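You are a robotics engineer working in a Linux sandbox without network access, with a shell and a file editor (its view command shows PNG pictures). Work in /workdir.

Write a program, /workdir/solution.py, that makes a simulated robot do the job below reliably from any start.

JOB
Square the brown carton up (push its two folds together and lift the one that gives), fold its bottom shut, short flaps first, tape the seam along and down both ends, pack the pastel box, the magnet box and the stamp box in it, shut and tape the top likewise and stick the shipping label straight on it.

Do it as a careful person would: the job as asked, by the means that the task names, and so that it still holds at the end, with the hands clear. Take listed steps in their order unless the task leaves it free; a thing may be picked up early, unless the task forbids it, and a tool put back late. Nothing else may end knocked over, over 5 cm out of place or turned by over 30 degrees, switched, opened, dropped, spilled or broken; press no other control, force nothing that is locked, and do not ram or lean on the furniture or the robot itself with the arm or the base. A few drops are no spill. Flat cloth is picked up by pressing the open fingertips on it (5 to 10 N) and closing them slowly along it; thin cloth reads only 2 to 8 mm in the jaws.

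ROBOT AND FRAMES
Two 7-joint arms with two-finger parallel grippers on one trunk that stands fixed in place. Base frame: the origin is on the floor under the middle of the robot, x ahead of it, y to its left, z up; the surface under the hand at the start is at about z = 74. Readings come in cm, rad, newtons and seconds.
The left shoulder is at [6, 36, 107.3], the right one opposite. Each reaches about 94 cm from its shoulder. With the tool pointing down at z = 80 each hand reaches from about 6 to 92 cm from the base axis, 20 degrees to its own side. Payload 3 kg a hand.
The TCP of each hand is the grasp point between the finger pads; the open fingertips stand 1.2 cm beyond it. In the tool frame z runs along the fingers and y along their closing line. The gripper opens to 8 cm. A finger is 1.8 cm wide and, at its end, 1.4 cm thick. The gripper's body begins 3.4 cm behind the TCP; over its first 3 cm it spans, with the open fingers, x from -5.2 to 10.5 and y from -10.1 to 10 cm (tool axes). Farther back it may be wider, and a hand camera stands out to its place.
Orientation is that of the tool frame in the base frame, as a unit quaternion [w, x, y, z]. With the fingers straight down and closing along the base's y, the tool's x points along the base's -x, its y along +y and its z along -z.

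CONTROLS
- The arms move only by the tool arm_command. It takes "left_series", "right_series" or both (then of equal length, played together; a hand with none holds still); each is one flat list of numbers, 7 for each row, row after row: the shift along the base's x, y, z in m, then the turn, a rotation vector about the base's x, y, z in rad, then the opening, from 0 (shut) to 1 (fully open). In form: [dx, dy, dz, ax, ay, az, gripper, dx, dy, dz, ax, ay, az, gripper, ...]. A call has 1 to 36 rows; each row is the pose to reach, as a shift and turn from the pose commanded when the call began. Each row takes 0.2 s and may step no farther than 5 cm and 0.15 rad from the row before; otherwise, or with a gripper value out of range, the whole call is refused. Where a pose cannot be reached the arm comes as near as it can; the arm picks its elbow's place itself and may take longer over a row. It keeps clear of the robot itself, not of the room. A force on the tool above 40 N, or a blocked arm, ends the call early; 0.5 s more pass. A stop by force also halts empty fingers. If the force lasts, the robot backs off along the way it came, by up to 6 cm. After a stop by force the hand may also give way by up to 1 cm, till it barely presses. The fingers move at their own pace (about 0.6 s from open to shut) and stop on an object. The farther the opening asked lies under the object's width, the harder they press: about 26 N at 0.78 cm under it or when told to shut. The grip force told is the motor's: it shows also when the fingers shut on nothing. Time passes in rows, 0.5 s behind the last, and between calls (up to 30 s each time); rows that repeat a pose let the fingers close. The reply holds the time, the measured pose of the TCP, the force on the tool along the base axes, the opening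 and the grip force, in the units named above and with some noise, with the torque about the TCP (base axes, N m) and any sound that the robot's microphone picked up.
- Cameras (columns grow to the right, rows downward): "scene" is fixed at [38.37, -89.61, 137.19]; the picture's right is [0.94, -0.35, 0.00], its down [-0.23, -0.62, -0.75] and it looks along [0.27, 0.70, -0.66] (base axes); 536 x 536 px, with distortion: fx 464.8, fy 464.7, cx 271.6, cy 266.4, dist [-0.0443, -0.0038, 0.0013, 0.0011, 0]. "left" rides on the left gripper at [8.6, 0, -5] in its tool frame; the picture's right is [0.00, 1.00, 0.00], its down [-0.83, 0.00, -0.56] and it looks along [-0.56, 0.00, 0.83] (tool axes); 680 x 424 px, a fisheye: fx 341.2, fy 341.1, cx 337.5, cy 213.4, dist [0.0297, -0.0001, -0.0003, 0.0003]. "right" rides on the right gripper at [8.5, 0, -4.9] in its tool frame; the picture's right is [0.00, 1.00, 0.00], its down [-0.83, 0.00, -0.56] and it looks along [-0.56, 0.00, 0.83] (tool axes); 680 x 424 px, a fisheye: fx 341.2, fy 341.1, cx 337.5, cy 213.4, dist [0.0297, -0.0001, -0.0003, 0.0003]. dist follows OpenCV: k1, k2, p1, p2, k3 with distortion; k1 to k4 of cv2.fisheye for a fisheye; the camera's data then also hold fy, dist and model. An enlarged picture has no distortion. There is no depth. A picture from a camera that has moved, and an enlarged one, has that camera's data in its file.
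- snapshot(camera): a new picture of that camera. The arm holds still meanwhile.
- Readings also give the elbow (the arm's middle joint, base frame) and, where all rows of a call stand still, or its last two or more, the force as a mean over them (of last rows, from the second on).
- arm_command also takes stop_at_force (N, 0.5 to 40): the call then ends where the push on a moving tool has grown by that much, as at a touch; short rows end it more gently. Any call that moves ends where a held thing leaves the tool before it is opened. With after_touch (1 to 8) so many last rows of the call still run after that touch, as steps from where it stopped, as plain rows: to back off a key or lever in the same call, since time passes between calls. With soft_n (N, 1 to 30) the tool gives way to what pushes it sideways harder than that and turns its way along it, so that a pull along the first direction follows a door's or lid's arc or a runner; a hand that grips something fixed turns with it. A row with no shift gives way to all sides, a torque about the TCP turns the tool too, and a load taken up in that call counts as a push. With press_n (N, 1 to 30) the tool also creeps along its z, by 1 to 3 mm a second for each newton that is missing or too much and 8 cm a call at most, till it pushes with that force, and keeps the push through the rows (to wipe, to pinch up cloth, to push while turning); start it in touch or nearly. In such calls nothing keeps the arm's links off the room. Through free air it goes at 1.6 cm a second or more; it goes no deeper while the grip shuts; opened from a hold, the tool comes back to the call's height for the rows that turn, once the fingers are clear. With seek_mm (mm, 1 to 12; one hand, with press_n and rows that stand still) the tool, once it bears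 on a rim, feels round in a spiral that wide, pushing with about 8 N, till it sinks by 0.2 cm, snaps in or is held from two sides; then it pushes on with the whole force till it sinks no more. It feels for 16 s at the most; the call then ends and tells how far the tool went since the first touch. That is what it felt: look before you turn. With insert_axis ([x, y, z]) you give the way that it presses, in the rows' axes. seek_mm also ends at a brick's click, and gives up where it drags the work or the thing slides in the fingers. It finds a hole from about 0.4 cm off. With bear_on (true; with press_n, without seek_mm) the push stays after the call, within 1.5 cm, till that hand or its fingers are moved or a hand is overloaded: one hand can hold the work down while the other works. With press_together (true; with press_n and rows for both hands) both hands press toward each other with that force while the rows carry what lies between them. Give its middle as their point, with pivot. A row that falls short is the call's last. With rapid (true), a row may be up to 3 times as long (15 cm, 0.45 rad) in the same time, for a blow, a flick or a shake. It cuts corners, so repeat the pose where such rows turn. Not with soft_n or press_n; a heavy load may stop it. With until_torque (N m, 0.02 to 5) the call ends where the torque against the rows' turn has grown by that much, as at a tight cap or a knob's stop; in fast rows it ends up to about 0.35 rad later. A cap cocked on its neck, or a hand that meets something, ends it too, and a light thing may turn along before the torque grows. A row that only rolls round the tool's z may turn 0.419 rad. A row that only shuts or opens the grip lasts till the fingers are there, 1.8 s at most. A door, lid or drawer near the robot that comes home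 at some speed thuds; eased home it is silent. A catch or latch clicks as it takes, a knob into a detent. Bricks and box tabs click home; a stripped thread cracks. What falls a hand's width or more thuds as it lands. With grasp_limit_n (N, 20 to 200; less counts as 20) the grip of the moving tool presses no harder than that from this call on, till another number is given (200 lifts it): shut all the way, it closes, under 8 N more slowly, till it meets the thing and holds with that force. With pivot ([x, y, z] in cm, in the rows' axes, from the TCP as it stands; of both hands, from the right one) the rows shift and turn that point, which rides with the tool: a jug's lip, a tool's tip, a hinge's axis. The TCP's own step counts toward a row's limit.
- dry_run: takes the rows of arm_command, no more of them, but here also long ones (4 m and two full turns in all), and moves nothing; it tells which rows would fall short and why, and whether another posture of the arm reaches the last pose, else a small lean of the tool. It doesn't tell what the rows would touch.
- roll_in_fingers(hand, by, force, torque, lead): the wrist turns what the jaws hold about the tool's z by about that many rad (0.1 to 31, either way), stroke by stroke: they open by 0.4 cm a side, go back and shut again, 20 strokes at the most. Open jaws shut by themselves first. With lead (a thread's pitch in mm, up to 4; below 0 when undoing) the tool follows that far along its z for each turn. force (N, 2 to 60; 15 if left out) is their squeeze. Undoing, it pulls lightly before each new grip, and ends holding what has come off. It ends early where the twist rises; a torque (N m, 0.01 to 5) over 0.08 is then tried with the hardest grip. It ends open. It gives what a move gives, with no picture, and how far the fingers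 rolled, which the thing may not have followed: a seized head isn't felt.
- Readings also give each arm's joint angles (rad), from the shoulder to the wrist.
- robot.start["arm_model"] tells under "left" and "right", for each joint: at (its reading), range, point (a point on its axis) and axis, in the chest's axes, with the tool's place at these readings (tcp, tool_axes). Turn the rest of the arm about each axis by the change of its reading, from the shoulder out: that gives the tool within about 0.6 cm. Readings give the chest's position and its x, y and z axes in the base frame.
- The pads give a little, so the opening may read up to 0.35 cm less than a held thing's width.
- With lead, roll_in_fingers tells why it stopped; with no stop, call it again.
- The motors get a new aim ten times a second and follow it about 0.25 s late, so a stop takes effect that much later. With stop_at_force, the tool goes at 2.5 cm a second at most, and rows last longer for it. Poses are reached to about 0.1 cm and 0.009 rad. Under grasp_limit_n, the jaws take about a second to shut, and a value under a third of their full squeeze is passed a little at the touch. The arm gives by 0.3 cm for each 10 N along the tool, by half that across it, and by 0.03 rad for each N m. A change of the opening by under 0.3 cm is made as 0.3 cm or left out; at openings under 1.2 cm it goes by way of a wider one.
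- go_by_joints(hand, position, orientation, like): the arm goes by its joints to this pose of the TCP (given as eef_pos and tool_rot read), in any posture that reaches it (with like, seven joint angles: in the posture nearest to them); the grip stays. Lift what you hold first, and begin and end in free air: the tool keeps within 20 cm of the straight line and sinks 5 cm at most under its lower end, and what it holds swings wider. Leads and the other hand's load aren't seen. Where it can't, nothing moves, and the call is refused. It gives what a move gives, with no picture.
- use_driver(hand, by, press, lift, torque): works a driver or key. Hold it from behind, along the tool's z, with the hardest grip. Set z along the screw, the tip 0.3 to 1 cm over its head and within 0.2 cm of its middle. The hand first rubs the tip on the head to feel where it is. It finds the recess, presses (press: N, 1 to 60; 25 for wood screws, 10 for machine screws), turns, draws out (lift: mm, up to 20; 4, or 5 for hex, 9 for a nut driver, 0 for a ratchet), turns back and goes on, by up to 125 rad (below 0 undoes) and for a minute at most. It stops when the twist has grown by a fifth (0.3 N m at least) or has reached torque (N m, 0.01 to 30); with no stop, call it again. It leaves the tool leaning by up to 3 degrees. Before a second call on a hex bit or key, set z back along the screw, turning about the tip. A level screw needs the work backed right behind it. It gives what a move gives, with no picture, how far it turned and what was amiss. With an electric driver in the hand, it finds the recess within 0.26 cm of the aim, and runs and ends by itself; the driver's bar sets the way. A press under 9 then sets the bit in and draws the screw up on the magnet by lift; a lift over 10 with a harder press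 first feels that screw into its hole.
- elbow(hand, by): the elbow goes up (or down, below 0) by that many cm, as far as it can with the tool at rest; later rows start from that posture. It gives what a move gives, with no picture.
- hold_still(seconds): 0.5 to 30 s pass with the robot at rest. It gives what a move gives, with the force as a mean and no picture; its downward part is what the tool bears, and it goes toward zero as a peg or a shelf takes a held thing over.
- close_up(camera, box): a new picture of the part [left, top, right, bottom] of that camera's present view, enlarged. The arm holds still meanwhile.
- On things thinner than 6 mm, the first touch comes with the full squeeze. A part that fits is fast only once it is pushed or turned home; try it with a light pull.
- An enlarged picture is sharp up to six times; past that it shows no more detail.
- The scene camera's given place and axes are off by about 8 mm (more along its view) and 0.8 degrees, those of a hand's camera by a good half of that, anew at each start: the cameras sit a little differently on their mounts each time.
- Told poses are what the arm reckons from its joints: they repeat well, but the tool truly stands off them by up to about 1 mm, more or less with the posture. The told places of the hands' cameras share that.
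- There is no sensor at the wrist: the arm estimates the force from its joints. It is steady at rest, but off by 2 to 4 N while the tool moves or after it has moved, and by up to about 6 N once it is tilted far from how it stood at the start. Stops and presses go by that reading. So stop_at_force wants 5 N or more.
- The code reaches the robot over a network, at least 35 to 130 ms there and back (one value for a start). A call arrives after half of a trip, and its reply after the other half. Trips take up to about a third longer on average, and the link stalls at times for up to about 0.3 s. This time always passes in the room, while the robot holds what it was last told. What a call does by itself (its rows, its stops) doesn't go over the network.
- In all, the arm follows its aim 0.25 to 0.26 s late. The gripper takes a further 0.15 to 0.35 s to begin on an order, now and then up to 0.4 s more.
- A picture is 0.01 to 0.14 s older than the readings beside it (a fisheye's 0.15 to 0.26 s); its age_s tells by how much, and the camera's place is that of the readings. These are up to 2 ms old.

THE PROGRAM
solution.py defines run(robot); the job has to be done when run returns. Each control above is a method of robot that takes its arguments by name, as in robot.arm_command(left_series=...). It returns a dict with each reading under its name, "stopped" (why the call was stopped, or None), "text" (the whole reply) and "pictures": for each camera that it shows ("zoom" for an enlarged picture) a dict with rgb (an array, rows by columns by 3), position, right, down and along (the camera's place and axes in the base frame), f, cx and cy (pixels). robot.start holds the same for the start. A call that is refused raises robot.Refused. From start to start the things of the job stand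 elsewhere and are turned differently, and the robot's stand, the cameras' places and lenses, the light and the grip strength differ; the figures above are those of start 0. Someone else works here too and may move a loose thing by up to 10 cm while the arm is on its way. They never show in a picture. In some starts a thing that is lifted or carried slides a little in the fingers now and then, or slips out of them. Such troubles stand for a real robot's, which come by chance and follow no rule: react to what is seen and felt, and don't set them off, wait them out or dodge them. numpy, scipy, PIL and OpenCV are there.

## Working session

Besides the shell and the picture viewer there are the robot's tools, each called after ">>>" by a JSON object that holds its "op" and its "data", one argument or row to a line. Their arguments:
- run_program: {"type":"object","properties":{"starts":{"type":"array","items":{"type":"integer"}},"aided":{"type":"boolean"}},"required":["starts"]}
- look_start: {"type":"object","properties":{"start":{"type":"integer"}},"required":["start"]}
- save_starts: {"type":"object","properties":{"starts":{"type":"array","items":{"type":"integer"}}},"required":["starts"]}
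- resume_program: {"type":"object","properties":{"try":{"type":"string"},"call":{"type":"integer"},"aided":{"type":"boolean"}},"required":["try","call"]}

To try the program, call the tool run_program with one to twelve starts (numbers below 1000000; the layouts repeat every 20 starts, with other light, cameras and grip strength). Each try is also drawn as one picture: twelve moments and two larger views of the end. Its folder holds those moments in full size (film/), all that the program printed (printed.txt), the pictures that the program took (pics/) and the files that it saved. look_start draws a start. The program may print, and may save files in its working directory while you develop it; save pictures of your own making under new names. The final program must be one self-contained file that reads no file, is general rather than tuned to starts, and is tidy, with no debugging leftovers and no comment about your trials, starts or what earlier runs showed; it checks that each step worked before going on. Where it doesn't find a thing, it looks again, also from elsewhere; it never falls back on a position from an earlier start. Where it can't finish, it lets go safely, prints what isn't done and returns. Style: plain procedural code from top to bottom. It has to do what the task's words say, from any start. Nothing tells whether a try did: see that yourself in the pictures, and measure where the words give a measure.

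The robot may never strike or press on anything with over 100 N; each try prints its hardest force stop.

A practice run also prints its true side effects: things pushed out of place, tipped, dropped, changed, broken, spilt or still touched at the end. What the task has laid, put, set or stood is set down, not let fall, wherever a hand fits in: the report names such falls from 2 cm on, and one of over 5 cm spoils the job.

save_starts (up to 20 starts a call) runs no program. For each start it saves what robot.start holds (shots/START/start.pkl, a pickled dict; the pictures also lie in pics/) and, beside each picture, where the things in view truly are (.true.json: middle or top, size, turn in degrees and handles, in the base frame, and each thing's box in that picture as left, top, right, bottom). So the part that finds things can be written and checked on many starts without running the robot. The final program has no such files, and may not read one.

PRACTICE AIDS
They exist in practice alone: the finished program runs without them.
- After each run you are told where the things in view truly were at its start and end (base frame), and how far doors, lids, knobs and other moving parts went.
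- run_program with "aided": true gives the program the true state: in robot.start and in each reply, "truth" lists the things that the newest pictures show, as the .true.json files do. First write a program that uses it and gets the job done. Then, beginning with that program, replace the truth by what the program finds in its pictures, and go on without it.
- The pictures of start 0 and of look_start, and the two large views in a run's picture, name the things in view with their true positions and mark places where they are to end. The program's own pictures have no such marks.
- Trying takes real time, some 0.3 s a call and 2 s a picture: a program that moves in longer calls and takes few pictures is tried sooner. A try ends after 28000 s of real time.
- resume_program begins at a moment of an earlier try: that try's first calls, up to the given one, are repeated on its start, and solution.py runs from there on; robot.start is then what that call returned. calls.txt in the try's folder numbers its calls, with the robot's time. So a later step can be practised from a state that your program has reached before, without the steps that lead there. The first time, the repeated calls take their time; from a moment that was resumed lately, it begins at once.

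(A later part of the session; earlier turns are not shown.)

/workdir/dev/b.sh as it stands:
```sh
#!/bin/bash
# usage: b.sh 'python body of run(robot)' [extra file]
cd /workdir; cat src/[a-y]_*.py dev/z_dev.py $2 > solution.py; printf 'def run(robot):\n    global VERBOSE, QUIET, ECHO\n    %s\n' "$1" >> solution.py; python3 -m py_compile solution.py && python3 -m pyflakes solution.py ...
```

```bash
cd /workdir; cat src/d_clear.py src/e_ways.py
```

```text
# ---------------------------------------------------------------- keeping clear

BODY_BALLS = V(*[(0, y, z, 2.2) for y in np.linspace(-8.2, 8.2, 7) for z in (-5.6, -8.6)], (-3.4, 0, -6.6, 2.2),
               (5.5, 0, -7.5, 1.6), (9.8, 0, -7.1, 2.1), (0, 0, -14, 4.8), (0, 0, -20, 5.4))


def hand_balls(p, R, opening):
    """A hand as balls (x, y, z, radius); the first four are its fingers."""
    fingers = [(0, s * (opening / 2 + out), z, r) for s in (1, -1) for out, z, r in ((0.7, 0.3, 1.0), (1.3, -2, 1.6))]
    balls = np.vstack([fingers, BODY_BALLS])
    return np.column_stack([to_base((p, R), balls[:, :3]), balls[:, 3]])


def arm_balls(elbow, wrist):
    return V(*[(*(wrist + (elbow - wrist) * t), 6.0) for t in (0, 0.2, 0.4, 0.6, 0.8, 1)])


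def obstacles(*leave_out):
    """What stands about, as blocks (frame, low corner, high corner)."""
    card, gun, label = (site(*S[name]) for name in ('card', 'gun', 'label'))
    things = {'card': [((card[0], card[1] @ rot(Y, CARD_LEAN)), (0, -21, 0), (8, 21, 31))],
              'trunk': [(site(0, 0, 0), (-8, -25, 26), (8, 25, 45)), (site(0, 0, 0), (-3, -3, -70), (3, 3, 26))],
              'gun': [(gun, (-15.4, -2.9, 0), (-2, -0.7, 4.5)), (gun, (-3.5, -4.6, 0), (9.2, 6.3, 5.8)),
                      (gun, (9, -6.3, 0), (15.4, 0, 5.8))],
              'label': [(label, (-3.4, -6, 0), (8.6, 6, LABEL_HEIGHT)), (label, (-5.7, -3.8, 7), (0, 3.8, LABEL_HEIGHT))]}
    for name, (place, size) in S['boxes'].items():
        things[name] = [(site(*place), (-size[0] / 2, -size[1] / 2, 0), (size[0] / 2, size[1] / 2, size[2]))]
    return [part for name, parts in things.items() if name not in leave_out for part in parts]


def carton_blocks(B, flaps=SPLAYED):
    """The carton with its top open, as blocks."""
    blocks = [(B, (*-HALF, 0), (*HALF, TOP_UP))]
    for yaw, out, half, flap in zip((90, -90, 0, 180), HALF[[1, 1, 0, 0]], HALF[[0, 0, 1, 1]], flaps):
        hinge = to_base(B, rot(Z, yaw) @ V(out, 0, TOP_UP - 0.4))
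        blocks.append(((hinge, B[1] @ rot(Z, yaw) @ rot(Y, -flap)), (-0.3, -half, 0), (0.3, half, FLAP)))
    return blocks


def crowding(balls, blocks, margin):
    """Grows as balls come nearer to blocks than the margin."""
    total = 0.0
    for B, low, high in blocks:
        local = to_frame(B, balls[:, :3])
        out = np.maximum(V(*low) - local, local - V(*high))
        gap = (np.linalg.norm(np.maximum(out, 0), axis=1) + np.minimum(out.max(1), 0) - balls[:, 3]).min()
        total += max(0.0, margin - gap) ** 2
    return total


def burden(ways, blocks, margin=2.0):
    """How awkward way points are: strain of the arms, and nearness to the table, to blocks and to each other."""
    total = 0.0
    for points in zip(*ways.values()):
        arms = []
        for hand, (p, R, opening) in zip(ways, points):
            strain, _, elbow, wrist = posture(hand, p, R)
            balls = hand_balls(p, R, opening)
            if elbow is not None:
                balls = np.vstack([balls, arm_balls(elbow, wrist)])
            low = (balls[4:, 2] - balls[4:, 3] - TABLE)[balls[4:, 0] + balls[4:, 3] > S['table'][0]].min(initial=9)
            total += max(0.0, strain - 0.7) + crowding(balls, blocks, margin) + max(0.0, 1.5 - low) ** 2
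            arms.append(balls[-8:])
        if len(arms) == 2:
            gap = np.linalg.norm(arms[0][:, None, :3] - arms[1][:, :3], axis=2) - arms[0][:, 3:] - arms[1][:, 3]
            total += max(0.0, 4 - gap.min()) ** 2
    return total


def outline_balls(B, half, heights):
    """The upright sides of a block on the table, as small balls."""
    t = np.linspace(-1, 1, 15)[:, None]
    ring = np.vstack([k * V(*a) + t * V(*b) for a, b in (((1, 0), (0, 1)), ((0, 1), (1, 0))) for k in (1, -1)]) * half
    points = np.vstack([np.column_stack([ring, np.full(len(ring), z)]) for z in heights])
    return np.column_stack([to_base(B, points), np.zeros(len(points))])


# ---------------------------------------------------------------- the hands' ways about the carton
# A standing carton's frame has x along its long walls. The left hand works on its +y side (s = 1)
# or at its +x end, the right hand (s = -1) opposite. top is the height of the carton once the flaps
# that are uppermost are shut; a flap's angle is 0 upright and 90 shut.

BOTTOM_WALLS, OPEN_WALLS, TOP_WALLS = (15, 30), (14, 45), (8.5, 28)     # height and lean of sliding hands
LABEL_ASIDE = 3.3           # from the seam to the label's middle
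FINGER = 0.92               # half a finger's width


def pair(ways_of):
    return {hand: ways_of(s) for hand, s in SIDES}


def sideways(s, lean):
    """Fingers down, their narrow side toward the carton's middle and leaning so much toward it."""
    return rot(X, -s * lean) @ down(-s * 90)


def fold_ways(F, angle=2):
    """Squeezes the flat carton's folds, lifts one, opens the carton past square and lays it back."""
    def way(s, lift_a, lift_c, lean_a, lean_c, squeeze, up):
        lift_c = max(lift_c, angle - 4)
        a = V(0, 22 * cos(lift_a) - 3.5, 22 * sin(lift_a) + 0.35 + up)
        c = V(0, -15 * cos(lift_c) - 3.5, 15 * sin(lift_c) + 0.35 + up)
        skew = (lift_a - lift_c) / 2
        out = V(0, cos(skew), sin(skew)) * 0.35 * sin((lift_a + lift_c) / 2) - unit(a - c) * squeeze
        R = sideways(s, lean_a if s > 0 else lean_c)
        p = a + out - R @ V(-FINGER, 0, 0.9) if s > 0 else c - out - R @ V(-FINGER, 0, 0.55)
        return to_base(F, np.maximum(p, (-99, -99, TIP + 0.17))), F[1] @ R, 5

    stages = ((0, 0, 0, 0, -1.1, 0), (0, 0, 0, 0, 0.4, 0), (3, 0, 0, 0, 0.6, 0.1), (6, 0, 0, 0, 0.6, 0.15),
              (13, 0, 0, 0, 0.6, 0.15), (18, 6, 0, 0, 0.3, 0.1), (24, 16, 0, 0, 0.2, 0.2), (32, 28, 0, 5, 0.2, 0.2),
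              (45, 45, 5, 12, 0.15, 0.2), (54, 54, 9, 16, 0.15, 0.2), (62.5, 62.5, 14, 20, 0.15, 0.2),
              (50, 58, 11, 16, 0.15, 0), (36, 54, 11, 12, 0.15, 0), (22, 54, 13, 10, 0.15, 0),
              (10, 56, 15, 8, 0.15, 0), (2, 58, 15, 8, 0.15, 0.1), (2, 54, 15, 8, -1.5, 0.3))
    return pair(lambda s: [way(s, *stage) for stage in stages])


def pinch_way(B, s, wall, angle, back=0.0, lift=0.0, opening=0):
    """Pinches a long flap of the standing carton, the left hand the one at y = wall; the walls meet at this angle."""
    R = rot(Z, -90) @ sideways(s, 28)
    p = V(s * (7.5 + wall * 7.5 * cos(angle)), s * wall * (7.5 * sin(angle) + 0.18), 24.1 + lift)
    return to_base(B, p - R[:, 2] * back), B[1] @ R, opening


def stand_up_ways(F, angle, B):
    """Takes the lying carton by its upper bottom flap and stands it on its top flaps."""
    height = 15 * sin(angle) + 0.62
    start = to_base(F, V(-11.45, 15.5 - 15 * cos(angle), height))
    end = to_base(B, V(8 - 7.5 * cos(angle + 4), -7.5 * sin(angle + 4) - 0.18, 24.15))
    R = F[1] @ frame(V(cos(30), -sin(30), 0), Y)
    swing = wrap(plan_of(B)[2] - 90 - plan_of(F)[2])
    ways = [(start - R[:, 2] * 7, R, 5), (start, R, 5), (start, R, 0)]
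    for t in np.linspace(1 / 6, 1, 6):
        p = start + (end - start) * t
        p[2] = TABLE + 24.1 * sin(90 * t) + height * cos(90 * t) + 2
        ways.append((p, rot(Z, swing * t) @ rot(F[1][:, 1], 90 * t) @ R, 0))
    return {'left': ways + [(end, ways[-1][1], 0)]}


def short_flap_ways(B, top, splay):
    """One finger of each hand folds a short flap in and on past level, so that it stays down."""
    def ways(s):
        R = rot(Y, s * 10) @ down(-90)
        outside = -2.2 - FLAP * sin(splay)
        path = ((outside, 5.5, 5.4), (-0.2, 5.5, 5.4), (1.7, 5.2, 5.4), (3.4, 4.2, 5.4), (4.3, 2.4, 5.4), (3.0, 0.2, 4),
                (2.7, -1.6, 4), (2.0, -2.8, 4), (1.0, -3.3, 4), (2.6, -2.2, 4), (3.0, 3, 4), (1, 10, 4))
        aside = 2.0 if top == BOTTOM_UP else 0.0
        return [tips_at(B, V(s * (11.15 - inward), aside, top - 0.6 + up) + s * R[:, 1] * reach, R, 8)
                for inward, up, reach in path]
    return pair(ways)


def flap_way(B, s, hinge, angle, out, lean=30, side=1, gap=0.0):
    """Fingertips against a flap, so far out from its hinge (y, z), from outside (side 1) or inside (-1)."""
    R = sideways(s, lean)
    normal = side * V(0, s * cos(angle), sin(angle))
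    point = V(0, s * hinge[0], hinge[1]) + out * V(0, -s * sin(angle), cos(angle))
    return tips_at(B, point + normal * (0.18 + gap + FINGER * abs(R[:, 0] @ normal)), R, 8)


def splay_ways(B, hinge, deepest, lean):
    """Bends two opposite flaps outward."""
    def ways(s):
        def tip(angle, out, tilt, gap):
            return flap_way(B, s, hinge, -angle, out, tilt, -1, gap)
        bend = [tip(a, 5.7, lean * max(0, 1 - a / 90), max(0, lean - a) * 0.03) for a in np.linspace(0, deepest, 9)]
        return [tip(0, 5.9, lean, 2)] + bend + [tip(deepest * 0.75, 5.8, 2, 1.5), tip(deepest / 2, 6, 5, 3), tip(0, 13, lean, 0)]
    return pair(ways)


def splay_long_ways(B):
    return splay_ways(B, (7.67, TOP_UP - 0.1), 128, 25)


def splay_short_ways(B):
    return splay_ways((B[0], rot(Z, -90) @ B[1]), (11.17, TOP_UP - 0.6), 38, 8)


def raise_long_ways(B, flaps):
    """Takes the splayed long flaps by their edges and folds them in."""
    def ways(s):
        def edge(angle, gap):
            R = sideways(s, np.interp(angle, (-70, -10), (0, 30)))
            point = V(0, s * (7.67 - FLAP * sin(angle)), TOP_UP - 0.2 + FLAP * cos(angle))
            return to_base(B, point + R[:, 0] * (1.1 + gap) + R[:, 2] * 0.6), B[1] @ R, 8
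        start, hinge = flaps[0 if s > 0 else 1], (7.67, TOP_UP - 0.2)
        return ([edge(start, 1.8)] + [edge(a, 0) for a in np.linspace(start, -15, 5)]
                + [flap_way(B, s, hinge, a, 5.7 - a / 100) for a in range(0, 91, 15)]
                + [flap_way(B, s, hinge, a, out, gap=gap) for a, out, gap in ((70, 5, 1.5), (45, 5, 3), (0, 13, 4))])
    return pair(ways)


def shut_long_ways(B, top, angle):
    """Presses both long flaps shut, beyond the carton's middle."""
    ahead, hinge = (to_base(B, X * 4.5), B[1]), (7.67, top - 0.2)
    return pair(lambda s: [flap_way(ahead, s, hinge, angle - 10, 11, gap=3), flap_way(ahead, s, hinge, angle - 10, 5.5, gap=1)]
                + [flap_way(ahead, s, hinge, a, 5.7 - a / 100) for a in np.linspace(angle, 90, 7)])


def hold_way(B, top, x, y, up, yaw=45, lean=30, opening=8):
    """The left hand's fingertips on or over the shut flaps."""
    return tips_at(B, V(x, y, top + up + FINGER * sin(lean)), rot(Z, yaw) @ sideways(1, lean), opening)


def wall_way(B, s, height, lean, gap):
    """The fingers' narrow sides against a long wall."""
    R = sideways(s, lean)
    return tips_at(B, V(0, s * (HALF[1] + gap + FINGER * cos(lean)), height), R, 8)


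def tumble_way(B, s, spot, turned, gap, lift=0.0, slant=13):
    """The fingers' ends against a long wall, at a spot (x, z) of the carton that is being turned over."""
    T, slant = rot(Y, turned), slant * cos(turned)
    middle = HALF[0] * abs(sin(turned)) + 8.94 * abs(cos(turned)) + lift
    point = T @ V(spot[0], s * (HALF[1] + gap + 0.75 * abs(sin(slant))), spot[1] - 8.94) + Z * middle
    return tips_at(B, point, T @ sideways(s, 90 - slant), 8)


def tumble_ways(B, turned):
    """A quarter turn end over end."""
    spot = (-4, 15.9 if turned == 0 else 8.9)
    stages = ([(turned, 2.0), (turned, -0.6)] + [(turned + a, -0.6, 1.5) for a in range(0, 91, 10)]
              + [(turned + 90, -0.6, 0.1), (turned + 90, 2.0)])
    return pair(lambda s: [tumble_way(B, s, spot, *stage) for stage in stages])


def box_grip(along, lean=15):
    """Fingers down across a box, leaning along it so that the camera is raised."""
    return frame(along * sin(lean) - Z * cos(lean), along)


def packing_way(B, x):
    """The lowest that the hand can go in the carton; off its middle the gripper's body stays over the rim."""
    return to_base(B, V(x, -0.3, 7.9 if x else 3.6)), box_grip(-B[1][:, 1]), 6


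GUN_GRIP = V(-4.6, -1.75, 2.9), rot(Y, -16) @ down(0)       # the tool's pose in the gun's frame
ROLLER, HUB = V(14.1, -5.0, 2.9), V(3.65, 0.85, 5.45)
# The roller's way: along the carton, over its top, and the gun's swing.
TAPE_NEAR = ((5, 8, 5), (16, 8, 5), (14.5, -5, 5))
TAPE_UP = ((11.6, -5, 5), (11.6, -0.9, 5), (11.5, 0.6, 5))
TAPE_ALONG = ((10.7, 1, 5), (9, 1, 10), (4, 1, 15), (-4, 1, 20), (-10.5, 1, 30))
TAPE_ROUND = ((-11.3, 1.1, 45), (-12, 0.8, 58), (-12.4, 0.8, 62), (-13.1, -0.1, 62), (-13.2, -1.5, 60))
TAPE_CUT = ((-13, -5.2, 58), (-13.5, -5.2, 22), (-18, -4.6, 22), (-18, 12, 22))


def gun_frame(B, top, x, up, swing, push=0.0):
    """The gun with its roller over the seam, pointing down but for a swing toward +x, and pushed on by so much."""
    R = rot(Y, -swing) @ np.column_stack([-Z, X, -Y])
    return to_base(B, V(x, 0, top + up) - R @ (ROLLER - X * push)), B[1] @ R


def gun_way(G, opening=0):
    return to_base(G, GUN_GRIP[0]), G[1] @ GUN_GRIP[1], opening


def label_grip(dip):
    """The fingers close upright on a level sheet that lies toward +x."""
    return frame(V(cos(dip), 0, -sin(dip)), Y)


def peel_ways(L):
    """The fingers close on the end of the label that stands out of the feeder, bend it up and draw it off."""
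    stages = ((-10, 0.2, 4), (-4.15, 0.2, 4), (-4.15, 0.6, 2.6), (-4.2, 1.0, 1.3), (-4.2, 1.3, 0), (-7, 3, 0), (-13, 7, 0), (-13, 16, 0))
    return {'left': [tips_at(L, V(x, 0, LABEL_HEIGHT + up), label_grip(37), opening) for x, up, opening in stages]}


def laying_ways(B):
    """Sets the label's far end on the carton, lowers the rest about it and lets go."""
    arc = [(5.7 - reach * cos(a), reach * sin(a), dip, 0)
           for a, reach, dip in ((48, 10.1, 37), (40, 10.1, 37), (30, 10, 37), (20, 9.9, 40), (14, 9.85, 45))]
    stages = [(-1, 16, 37, 0), (-0.9, 9.5, 37, 0), *arc, (-3.9, 2.2, 47, 1.3), (-7, 2.2, 47, 1.3), (-12, 6, 47, 1.3)]
    return {'left': [tips_at(B, V(x, LABEL_ASIDE, TOP_UP + up), label_grip(dip), opening) for x, up, dip, opening in stages]}


def home_ways(x, y):
    """Both hands high beside a place, their cameras toward it."""
    return pair(lambda s: [(V(x - 3, y + s * 21, TABLE + 35), sideways(s, 8), 8)])


# ---------------------------------------------------------------- choosing where to work
# Each *_burden tells how awkward a step would be with the carton at a place.

def every(ways, picks):
    return {hand: [points[i] for i in picks] for hand, points in ways.items()}


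def room_burden(B, half=HALF, heights=(2,), overhang=0.0):
    """For the carton itself: near other things, or over the table's edge."""
    balls = outline_balls(B, half, heights)
    return 3 * crowding(balls, obstacles(), 2.5) + 3 * max(0.0, S['table'][0] - overhang - balls[:, 0].min()) ** 2


def walls_burden(B, height, lean):
    return burden(pair(lambda s: [wall_way(B, s, height, lean, 1.5)]), obstacles()) + room_burden(B)


def opening_burden(F):
    return (burden(every(fold_ways(F), (0, 10)), obstacles(), 1.5) + room_burden(F, FLAT, (1,), 4) / 2
            + burden(every(stand_up_ways(F, 62, site(*plan_of(F)[:2], 90)), (0, 2)), obstacles()))


def standing_burden(F, B):
    return (burden(every(stand_up_ways(F, 62, B), (5, -1)), obstacles()) + room_burden(B, V(14, 7.5))
            + burden(pair(lambda s: [pinch_way(B, s, -1, angle, back=3) for angle in (64, 138)]), obstacles()))


def folding_burden(B):
    return (burden(pair(lambda s: [pinch_way(B, s, 1, angle, back=3) for angle in (90, 138)]), obstacles()) + walls_burden(B, *BOTTOM_WALLS)
            + burden(every(short_flap_ways(B, BOTTOM_UP, 0), (0, 8)), obstacles()))


def taping_burden(B, top):
    guns = [gun_frame(B, top, *stage) for stage in (*TAPE_NEAR[1:], TAPE_ROUND[1], TAPE_CUT[0], TAPE_CUT[2])]
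    roll = V(*[(*to_base(G, V(3.7, 0.85, 2.9)), 5.8) for G in guns])
    return (burden({'right': [gun_way(G) for G in guns]}, obstacles('gun')) + crowding(roll, obstacles('gun'), 3)
            + burden({'left': [hold_way(B, top, -5, 0, 0), hold_way(B, top, 2, 6, 0, 0, 45)]}, obstacles())
            + walls_burden(B, top - 2.5, 30))


def tumbling_burden(B):
    return (sum(burden(every(tumble_ways(B, turned), (0, 7, 13)), obstacles()) for turned in (0, 90))
            + walls_burden(B, *OPEN_WALLS) + room_burden(B, V(14.5, 7.85), (4,), 3))


def box_grasp(name, place, carton):
    """The easier of the two ways to take a box that lies at a place beside the carton: (burden, way point)."""
    size = S['boxes'][name][1]
    blocks = obstacles(name) + carton
    lifting = crowding(outline_balls(site(*place), size[:2] / 2, (2, 10, 12, 14, 17)), carton, 1.5)
    ways = [(V(*place[:2], TABLE + size[2] + 0.15), box_grip(rot(Z, place[2] + k) @ X), min(8, size[1] + 2.0)) for k in (0, 180)]
    return min(((lifting + burden({'left': [way, raised(way, 6)]}, blocks, S['caution']), way) for way in ways), key=lambda choice: choice[0])


def packing_burden(B):
    ways = (every(splay_long_ways(B), (0, 9)), every(splay_short_ways(B), (0, 9)), {'left': [packing_way(B, 0)]},
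            every(short_flap_ways(B, TOP_UP, 15), (0, 8)), every(raise_long_ways(B, SPLAYED), (0, 6)))
    return (sum(burden(w, obstacles()) for w in ways) + walls_burden(B, *OPEN_WALLS) + walls_burden(B, *TOP_WALLS)
            + room_burden(B, V(11, 14.5), (7, 12), 9)
            + sum(crowding(V((*place[:2], TABLE + 10, 3)), carton_blocks(B), 9) for place, _ in S['boxes'].values()) / 25)


def labelling_burden(B):
    return (burden(every(laying_ways(B), (1, 8)), obstacles()) + walls_burden(B, *TOP_WALLS)
            + burden(every(peel_ways(site(*S['label'])), (0, 1, 6)), carton_blocks(B)[:1], 3))


def straying(q, start, yaw):
    """A mild wish to stay near the start, near the usual yaw and where both arms reach well."""
    return (0.006 * np.hypot(*(q - start)[:2]) ** 2 + 0.004 * (q[2] - yaw) ** 2
            + 0.012 * np.hypot(q[0] - 57, q[1] + 23) ** 2)


def best_place(burden_at, start, yaw):
    """The (x, y, yaw) near a start, and near the given yaw, where a step is least awkward."""
    return climb(lambda q: -burden_at(site(*q)) - straying(q, start, yaw), V(*start[:2], yaw), V(4, 4, 8), 3)[0]


def slide_path(start, first, second, yaw):
    """Between two flat hands the carton can only be shifted across and turned: shift, turn, shift."""
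    middle = to_base(site(*start), Y * first)[:2]
    path = [V(*start), *(V(*middle, a) for a in np.linspace(start[2], yaw, 7))]
    return path + [V(*to_base(site(*path[-1]), Y * second)[:2], yaw)]


def best_slide(burden_at, start, yaw, walls):
    def ease(q):
        path = [site(*p) for p in slide_path(start, *q)]
        return -(burden_at(path[-1]) + sum(walls_burden(B, *walls) for B in path[1::3]) / 2
                 + 0.004 * (q[0] ** 2 + q[1] ** 2) + straying(plan_of(path[-1]), start, yaw))
    return slide_path(start, *climb(ease, (0, 0, yaw), V(4, 4, 8), 3)[0])
```

```bash
cd /workdir; cat dev/z_dev.py dev/lg.sh dev/h.py
```

```text
# ================= development wrapper =================
import pickle, time, traceback, builtins
_F = open('log.txt', 'w'); ECHO = True
def print(*a):
    builtins.print(*a, file=_F, flush=True)
    if ECHO or str(a[0]).startswith(('FAILED', '== end')): builtins.print(*a)
_T = {}
class Spy:
    def __init__(self, robot, n):
        self.r, self.n, self.start, self.Refused = robot, n, robot.start, robot.Refused
    def __getattr__(self, name):
        def call(**kw):
            STATES[self.n] = pickle.dumps({k: v for k, v in S.items() if k not in ('robot', 'read', 'pictures', 'held', 'held2')})
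            self.n += 1
            try: r = getattr(self.r, name)(**kw)
            except self.Refused as e:
                print(f'   #{self.n} REFUSED {name} {str(e)[:150]}'); self.n -= 1; raise
            if name == 'snapshot': _T.update({t['name'].replace('brown carton ', ''): dict(t, n=self.n) for t in r.get('truth') or []})
            for t in r.get('truth') or []:
                if not t['name'].startswith('brown'):
                    c = V(*t['centre'], t['yaw'] / 10); old = WAS.setdefault(t['name'], c)
                    hs = [h for h in HANDS if S['opening'][h] == 0 and np.linalg.norm(V(*r[h + '_eef_pos']) - c[:3]) < 7 and (r[h + '_gripper_width'] > 1.5 or 'shipp' in t['name'])]
                    if hs:
                        h = hs[0]; loc = (c[:3] - V(*r[h + '_eef_pos'])) @ Rotation.from_quat(np.roll(r[h + '_tool_rot'], -1)).as_matrix(); was = HELD.setdefault(t['name'], loc); WAS[t['name']] = c
                        if np.abs(loc - was).max() > (0.3 if 'shipp' not in t['name'] else 9): print(f"   #{self.n} SLID {t['name'][:10]} {rd(was)}>{rd(loc)} yaw {t['yaw']} tilt {t['tilt']}"); HELD[t['name']] = loc
                        continue
                    HELD.pop(t['name'], None)
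                    if np.abs(wrap((c - old) * 10) / 10)[3] > 0.4 or np.abs(c - old)[:3].max() > 0.35: print(f"   #{self.n} MOVED {t['name'][:10]} {rd(old[:3])}>{rd(c[:3])} yaw {old[3] * 10:.0f}>{t['yaw']:.0f} tilt {t['tilt']}"); WAS[t['name']] = c
            if TAPING and name == 'arm_command':
                T = {t['name']: t for t in r.get('truth') or []}
                if 'brown carton' in T and 'red tape gun' in T and T['red tape gun']['tilt'] > 60:
                    c, g = T['brown carton'], T['red tape gun']; R = Rotation.from_quat(np.roll(r['right_tool_rot'], -1)).as_matrix() @ GUN_GRIP[1].T
                    B = site(*S['carton']); print('      wall', rd(to_frame(B, V(*c['centre'])), 2), 'roller', rd(to_frame(B, V(*g['centre']) + R @ (ROLLER - Z * 2.9)) - Z * TAPING, 2), 'FL', rd(r['left_contact_force'], 0))
            m = ' | '.join(l for l in r['text'].split('\n') if not l.startswith(('clock', 'left_', 'right_', 'chest')) and 'joints allow' not in l and 'stops so far' not in l and 'picture' not in l)
            if VERBOSE and name == 'arm_command' or (m and name != 'snapshot' and not ('as much as was asked' in m and QUIET)):
                print(f'   #{self.n} {name[:6]}', ' '.join(f"{h[0].upper()}{np.round(r[h + '_eef_pos'], 1).tolist()}F{np.round(r[h + '_contact_force']).astype(int).tolist()}w{r[h + '_gripper_width']:.1f}" for h in HANDS if h + '_series' in kw or kw.get('hand') == h).replace(' ', ''), m.replace('out of reach, approached as far as the arm can', 'OOR').replace('(the readings are from after the stop); the commanded pose is now the measured one', '')[:220])
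            return r
        return call
TAPING = 0; VERBOSE = False; QUIET = True
def rd(a, k=1): return str(np.round(np.asarray(a, float), k).tolist()).replace(' ', '')
def fresh(): return {k: t for k, t in _T.items() if t['n'] > S['robot'].n - 8}
def true_standing(yaw):
    T = fresh(); pv = {k: V(*t['pivot']) for k, t in T.items() if k.endswith('flap')}
    us = [V(*t['axis']) for k, t in T.items() if k.endswith('flap') and k.split()[0] in ('front', 'back')]
    u = us[0] * np.sign(us[0] @ V(cos(yaw), sin(yaw), 0))
    pv.update({k.replace('brown carton', 'front'): V(*t['centre']) for k, t in T.items() if k in ('brown carton', 'back wall', 'left wall', 'right wall')})
    m = {w: np.mean([p for k, p in pv.items() if k.startswith(w)], 0) for w in ('front', 'back', 'left', 'right') if any(k.startswith(w) for k in pv)}
    c = (m['front'] + m['back']) / 2 if 'front' in m and 'back' in m else (m['left'] + m['right']) / 2
    return V(c[0], c[1], azimuth(u))
def flaps_now():
    T = fresh()
    return ' '.join(e[0] + ':' + ','.join(f"{T[k]['now']:.0f}" if k in T else '?' for k in [f'{w} {e} flap' for w in ('front', 'back', 'left', 'right')]) for e in ('bottom', 'top')) + ' th' + ','.join(f"{T[k]['now']:.0f}" for k in ('right wall', 'left wall') if k in T)[:3]
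LOG = []; STATES = {}; PICS = []; WAS = {}; HELD = {}
def _wrap(name, show):
    f = globals()[name]
    def g(*a, **k):
        t = time.process_time(); r = f(*a, **k)
        try: s = show(r, *a, **k)
        except Exception as e: s = f'{r} ({e!r})'[:150]
        if s: print(f"  #{S['robot'].n} {name}: {s}" + (f' {time.process_time() - t:.0f}s' if time.process_time() - t > 3 else ''))
        if name.startswith('find_') and a: LOG.append((name, [p['n'] for p in a[0]], a[1:], k, r, fresh()))
        return r
    globals()[name] = g
def _lying(r, *a):
    s = f'{rd(r[0])} fill {r[1]:.2f}'
    if 'brown carton' in fresh():
        t = fresh()['brown carton']; yaw = t['yaw'] + 90; c = V(*t['centre']) - rot(Z, yaw) @ Y * 7.5
        s += f" err {rd(r[0][:3] - V(c[0], c[1], yaw))} {flaps_now().split()[-1]}"
    return s
def _standing(r, *a):
    s = f'{rd(r[0][:3])}{rd(r[0][3:], 0)} fill {r[1]:.2f}'
    if fresh(): s += f' err {rd(r[0][:3] - true_standing(r[0][2]))} {flaps_now()}'
    return s
def _thing(name, dy, per):
    def show(r, pics, *a, **k):
        n = a[0] if name is None else name
        if r is None: return f'{n} NOT FOUND'
        q = r[0] if isinstance(r, tuple) else r; t = fresh().get(n) or (_T.get(n) if len(pics) > 4 else None)
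        return f'{n[:6]} {rd(q)}' + (f" err {rd([q[0] - t['centre'][0], q[1] - t['centre'][1], wrap(q[2] - t['yaw'] - dy, per)])} z{t['centre'][2]} tilt{t['tilt']}" if t else '')
    return show
_snap = snap
def snap(hand):
    p = _snap(hand); p['n'] = S['robot'].n; PICS.append(({k: v for k, v in p.items()}, fresh())); return p
_wrap('find_lying', _lying); _wrap('find_standing', _standing)
_wrap('find_gun', _thing('red tape gun', 0, 360)); _wrap('find_box', _thing(None, 0, 180)); _wrap('find_label', _thing('shipping label', 90, 360))
_wrap('find_sheet', lambda r, p, x, y, h: h > 8 and _thing('shipping label', 90, 180)(r, p))
_wrap('seam_covered', lambda r, *a: str(r)); _wrap('shows_inside', lambda r, *a: str(r))
_wrap('best_place', lambda r, *a: rd(r, 0)); _wrap('best_slide', lambda r, *a: rd(r[-1], 0))
def dev_run(robot, steps, resume=None, first=0, last=99, call=None):
    begin(robot); n = 0
    if call:
        S.update(pickle.loads(pickle.load(open(f'/workdir/runs/{resume}/states.pkl', 'rb'))[call])); n = call
    elif resume:
        old = pickle.load(open(f'/workdir/runs/{resume}/state{first}.pkl', 'rb')); n = old.pop('n'); S.update(old)
    S['robot'] = Spy(robot, n)
    if n: S.setdefault('gun rest', S['gun']); S.setdefault('caution', 1.7)
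    try:
        for i, step in list(enumerate(steps))[first:last + 1]:
            print(f"== {i} {getattr(step, '__name__', '')} at call {S['robot'].n} t={S['read']['clock']:.0f}")
            pickle.dump({**{k: v for k, v in S.items() if k not in ('robot', 'read', 'pictures')}, 'n': S['robot'].n}, open(f'state{i}.pkl', 'wb'))
            step()
        print(f"== end at call {S['robot'].n} t={S['read']['clock']:.0f}")
        pickle.dump({**{k: v for k, v in S.items() if k not in ('robot', 'read', 'pictures')}, 'n': S['robot'].n}, open(f'state{i + 1}.pkl', 'wb'))
    except Exception:
        tb = traceback.extract_tb(__import__('sys').exc_info()[2])
        print('FAILED at call', S['robot'].n, '>'.join(f.name for f in tb[1:]), traceback.format_exc().splitlines()[-1], tb[-1].line[:80] if tb[-1].name != 'need' else '')
        builtins.print(traceback.format_exc(), file=_F, flush=True)
    pickle.dump(STATES, open('states.pkl', 'wb'))
    pickle.dump((S['mount'], S['cast'], S.get('table'), LOG, PICS), open('log.pkl', 'wb'))
def see(name, cam='scene', at=None, n=45):
    """scene zoom on a point"""
    if at is not None:
        if 'scene' not in _T: _T['scene'] = dict(S['robot'].snapshot(camera='scene')['pictures']['scene'], n=-99)
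        c = _T['scene']; d = at - c['position']; u, v = c['cx'] + c['f'] * (d @ c['right']) / (d @ c['along']), c['cy'] + c['f'] * (d @ c['down']) / (d @ c['along'])
        u, v = np.clip([u, v], n, 535 - n)
        r = S['robot'].close_up(camera='scene', box=[int(u - n), int(v - n), int(u + n), int(v + n)]); im = r['pictures']['zoom']['rgb']
    else:
        r = S['robot'].snapshot(camera=cam); im = r['pictures'][cam]['rgb']
    note(r); SEEN.append(im); cv2.imwrite(f'see{len(SEEN):02}.png', im[..., ::-1])
    t = [t for t in r.get('truth') or [] if t['name'] == name]
    return t and (t[0]['centre'], t[0]['yaw'], t[0]['tilt'])
SEEN = []
def ends(top):
    """dev: pictures of both tape ends"""
    B = site(*S['carton'])
    hover({'left': [(to_base(B, V(20, 16, 0)), rot(X, -10) @ down(-110), 8)], 'right': [(to_base(B, V(-18, -12, 0)), down(50), 8)]})
    for h, s in SIDES:
        p = snap(h); c = to_base(B, V(s * 11.4, 0, top - 2.5)); uv = project(p, c); r = 9 * p['f'] / np.linalg.norm(c - p['position'])
        z = S['robot'].close_up(camera=h, box=[int(v) for v in np.clip((uv[0] - r, uv[1] - r, uv[0] + r, uv[1] + r), 0, (679, 423, 679, 423))])
        note(z); SEEN.append(0); cv2.imwrite(f'see{len(SEEN):02}.png', z['pictures']['zoom']['rgb'][..., ::-1])
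    hover({'right': [(V(30, -25, HIGH), down(0), 8)]})
    see('', at=to_base(B, V(-11.4, 0, top - 2.5)), n=40)
    see('', at=to_base(B, V(11.4, 0, top - 2.5)), n=40)
#!/bin/bash
# condensed log: lg.sh run [from-step]
f=$(ls -d /workdir/runs/$1 /workdir/runs/$1* 2>/dev/null | awk "{print length, \$0}" | sort -n | head -1 | cut -d" " -f2)/log.txt
awk -v s="${2:-0}" -v e="${3:-99}" '/^== [0-9]/{on=($2>=s && $2<=e)} on' $f | grep -v "heard: rip\|^  File\|^    [a-z~^]\|^Traceback\|^     " | sed 's/find_standing/fs/; s/the commanded pose is now the measured one//; s/out of reach, approached as far as the arm can/OOR/; s/\.0\b//g; s/(1 is at the shoulder)//; s/(the readings are from after the stop).*//' | cut -c1-190
import glob,pickle,json,time,sys
for _f in sorted(glob.glob('/workdir/src/[a-y]_*.py')): exec(compile(open(_f).read(),_f,'exec'))
def save(im,f='/workdir/pics/m.png'): cv2.imwrite(f,np.ascontiguousarray(np.clip(im,0,255).astype(np.uint8)[...,::-1] if im.ndim==3 else np.clip(im,0,255).astype(np.uint8)))
def tile(ims,cols):
    ims=list(ims)+[np.zeros_like(ims[0])]*(-len(ims)%cols)
    return np.vstack([np.hstack(ims[i:i+cols]) for i in range(0,len(ims),cols)])
def surveys():
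    for f in sorted(glob.glob('/workdir/runs/04[78]*/survey.pkl')):
        n=int(f.split('start')[1].split('/')[0]); S.clear(); S['mount']={h:np.zeros(6) for h in HANDS}; S['cast']={h:np.zeros(2) for h in HANDS}
        pics=pickle.load(open(f,'rb')); T={t['name']:t for p in pics for t in p['truth']}
        yield n,pics,T
def true_flat(T):
    t=T['brown carton']; yaw=t['yaw']+90; c=V(*t['centre'][:2],0)-rot(Z,yaw)@Y*7.5
    return V(c[0],c[1],yaw)
def true_place(t,dy=0): return V(*t['centre'][:2],t['yaw']+dy)
def err(a,b,per=360): return 'None' if a is None else '(%.2f %.2f %.1f)'%(a[0]-b[0],a[1]-b[1],wrap(a[2]-b[2],per))
def layout(n):
    T={}
    for c in ('left','right','scene'):
        d=json.load(open(f'/workdir/shots/{n%20}/pics/000_{c}.true.json'))
        d=d if isinstance(d,list) else d.get('things',d)
        T.update({t['name']:t for t in d})
    return T
_surveys=surveys
def surveys():
    for n,pics,T in _surveys(): yield n,pics,{**layout(n),**T}
def layouts():
    L=pickle.load(open('/workdir/dev/layouts.pkl','rb'))
    if L[3]['gun'] is None: L[3]['gun']=V(53,-56,10); L[4]['gun']=V(53,-66,10)
    L[17]['card']=V(86,-24,-6); L[7]['card']=V(90,-27,5); L[9]['card']=V(72,-28,-7)
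    return L
def px(p): p=np.asarray(p); return np.stack([(42-p[...,1])*2.6,(102-p[...,0])*2.6],-1).astype(np.int32)
def draw(im,place,lo,hi,col,t=1):
    cv2.polylines(im,[px(to_base(site(*place),[(lo[0],lo[1],0),(hi[0],lo[1],0),(hi[0],hi[1],0),(lo[0],hi[1],0)]))],True,col,t)
def draw_layout(n,l):
    im=np.full((240,300,3),255,np.uint8); cv2.putText(im,str(n),(4,16),0,0.5,(0,0,0),1)
    cv2.line(im,px(V(l['table'][0],42)).tolist(),px(V(l['table'][0],-80)).tolist(),(150,150,150))
    for s in (36,-36): cv2.circle(im,px(V(12,s)).tolist(),3,(0,0,0),-1)
    draw(im,l['card'],(0,-21),(16,21),(0,0,255)); draw(im,l['gun'],(-15.3,-2.9),(-2,-0.7),(255,0,0)); draw(im,l['gun'],(-3,-6.2),(15.3,6.2),(255,0,0))
    draw(im,l['flat'],-FLAT,FLAT,(160,110,50)); draw(im,l['label'],(-3.3,-6),(8.5,6),(0,0,0)); draw(im,l['label'],-LABEL,LABEL,(120,120,120))
    for b,c in zip(BOXES,((0,160,160),(200,180,0),(150,0,200))): draw(im,l[b],-V(*BOXES[b][1])/2,V(*BOXES[b][1])/2,c,2)
    cv2.rectangle(im,(0,0),(299,239),(0,0,0)); return im
def use_layout(l):
    S.update(table=l['table'],card=l['card'],gun=l['gun'],label=l['label'],boxes={b:(l[b],BOXES[b][1]) for b in BOXES})
def load_log(run):
    S['mount'],S['cast'],S['table'],L,P=pickle.load(open(glob.glob(f'/workdir/runs/{run}*/log.pkl')[0],'rb'))
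    S['P']={p['n']:dict(p,truth=t) for p,t in P}
    return [(l[0],[S['P'][n] for n in l[1]])+l[2:] for l in L]
def crop(p,c,half=9,n=240,im=None):
    uv=project(p,V(*c)); r=int(half*p['f']/np.linalg.norm(V(*c)-p['position']))
    M=np.float32([[n/2/r,0,n/2-uv[0]*n/2/r],[0,n/2/r,n/2-uv[1]*n/2/r]])
    return cv2.warpAffine(p['rgb'] if im is None else im,M,(n,n))
def ev_im(e): return np.dstack([np.clip(-e,0,1)*200,np.clip(e,0,1)*255,e*0]).astype(np.uint8)
```

```bash
cd /workdir; dev/b.sh 'ECHO=False; dev_run(robot,STEPS)'
```

```text
(no output)
```

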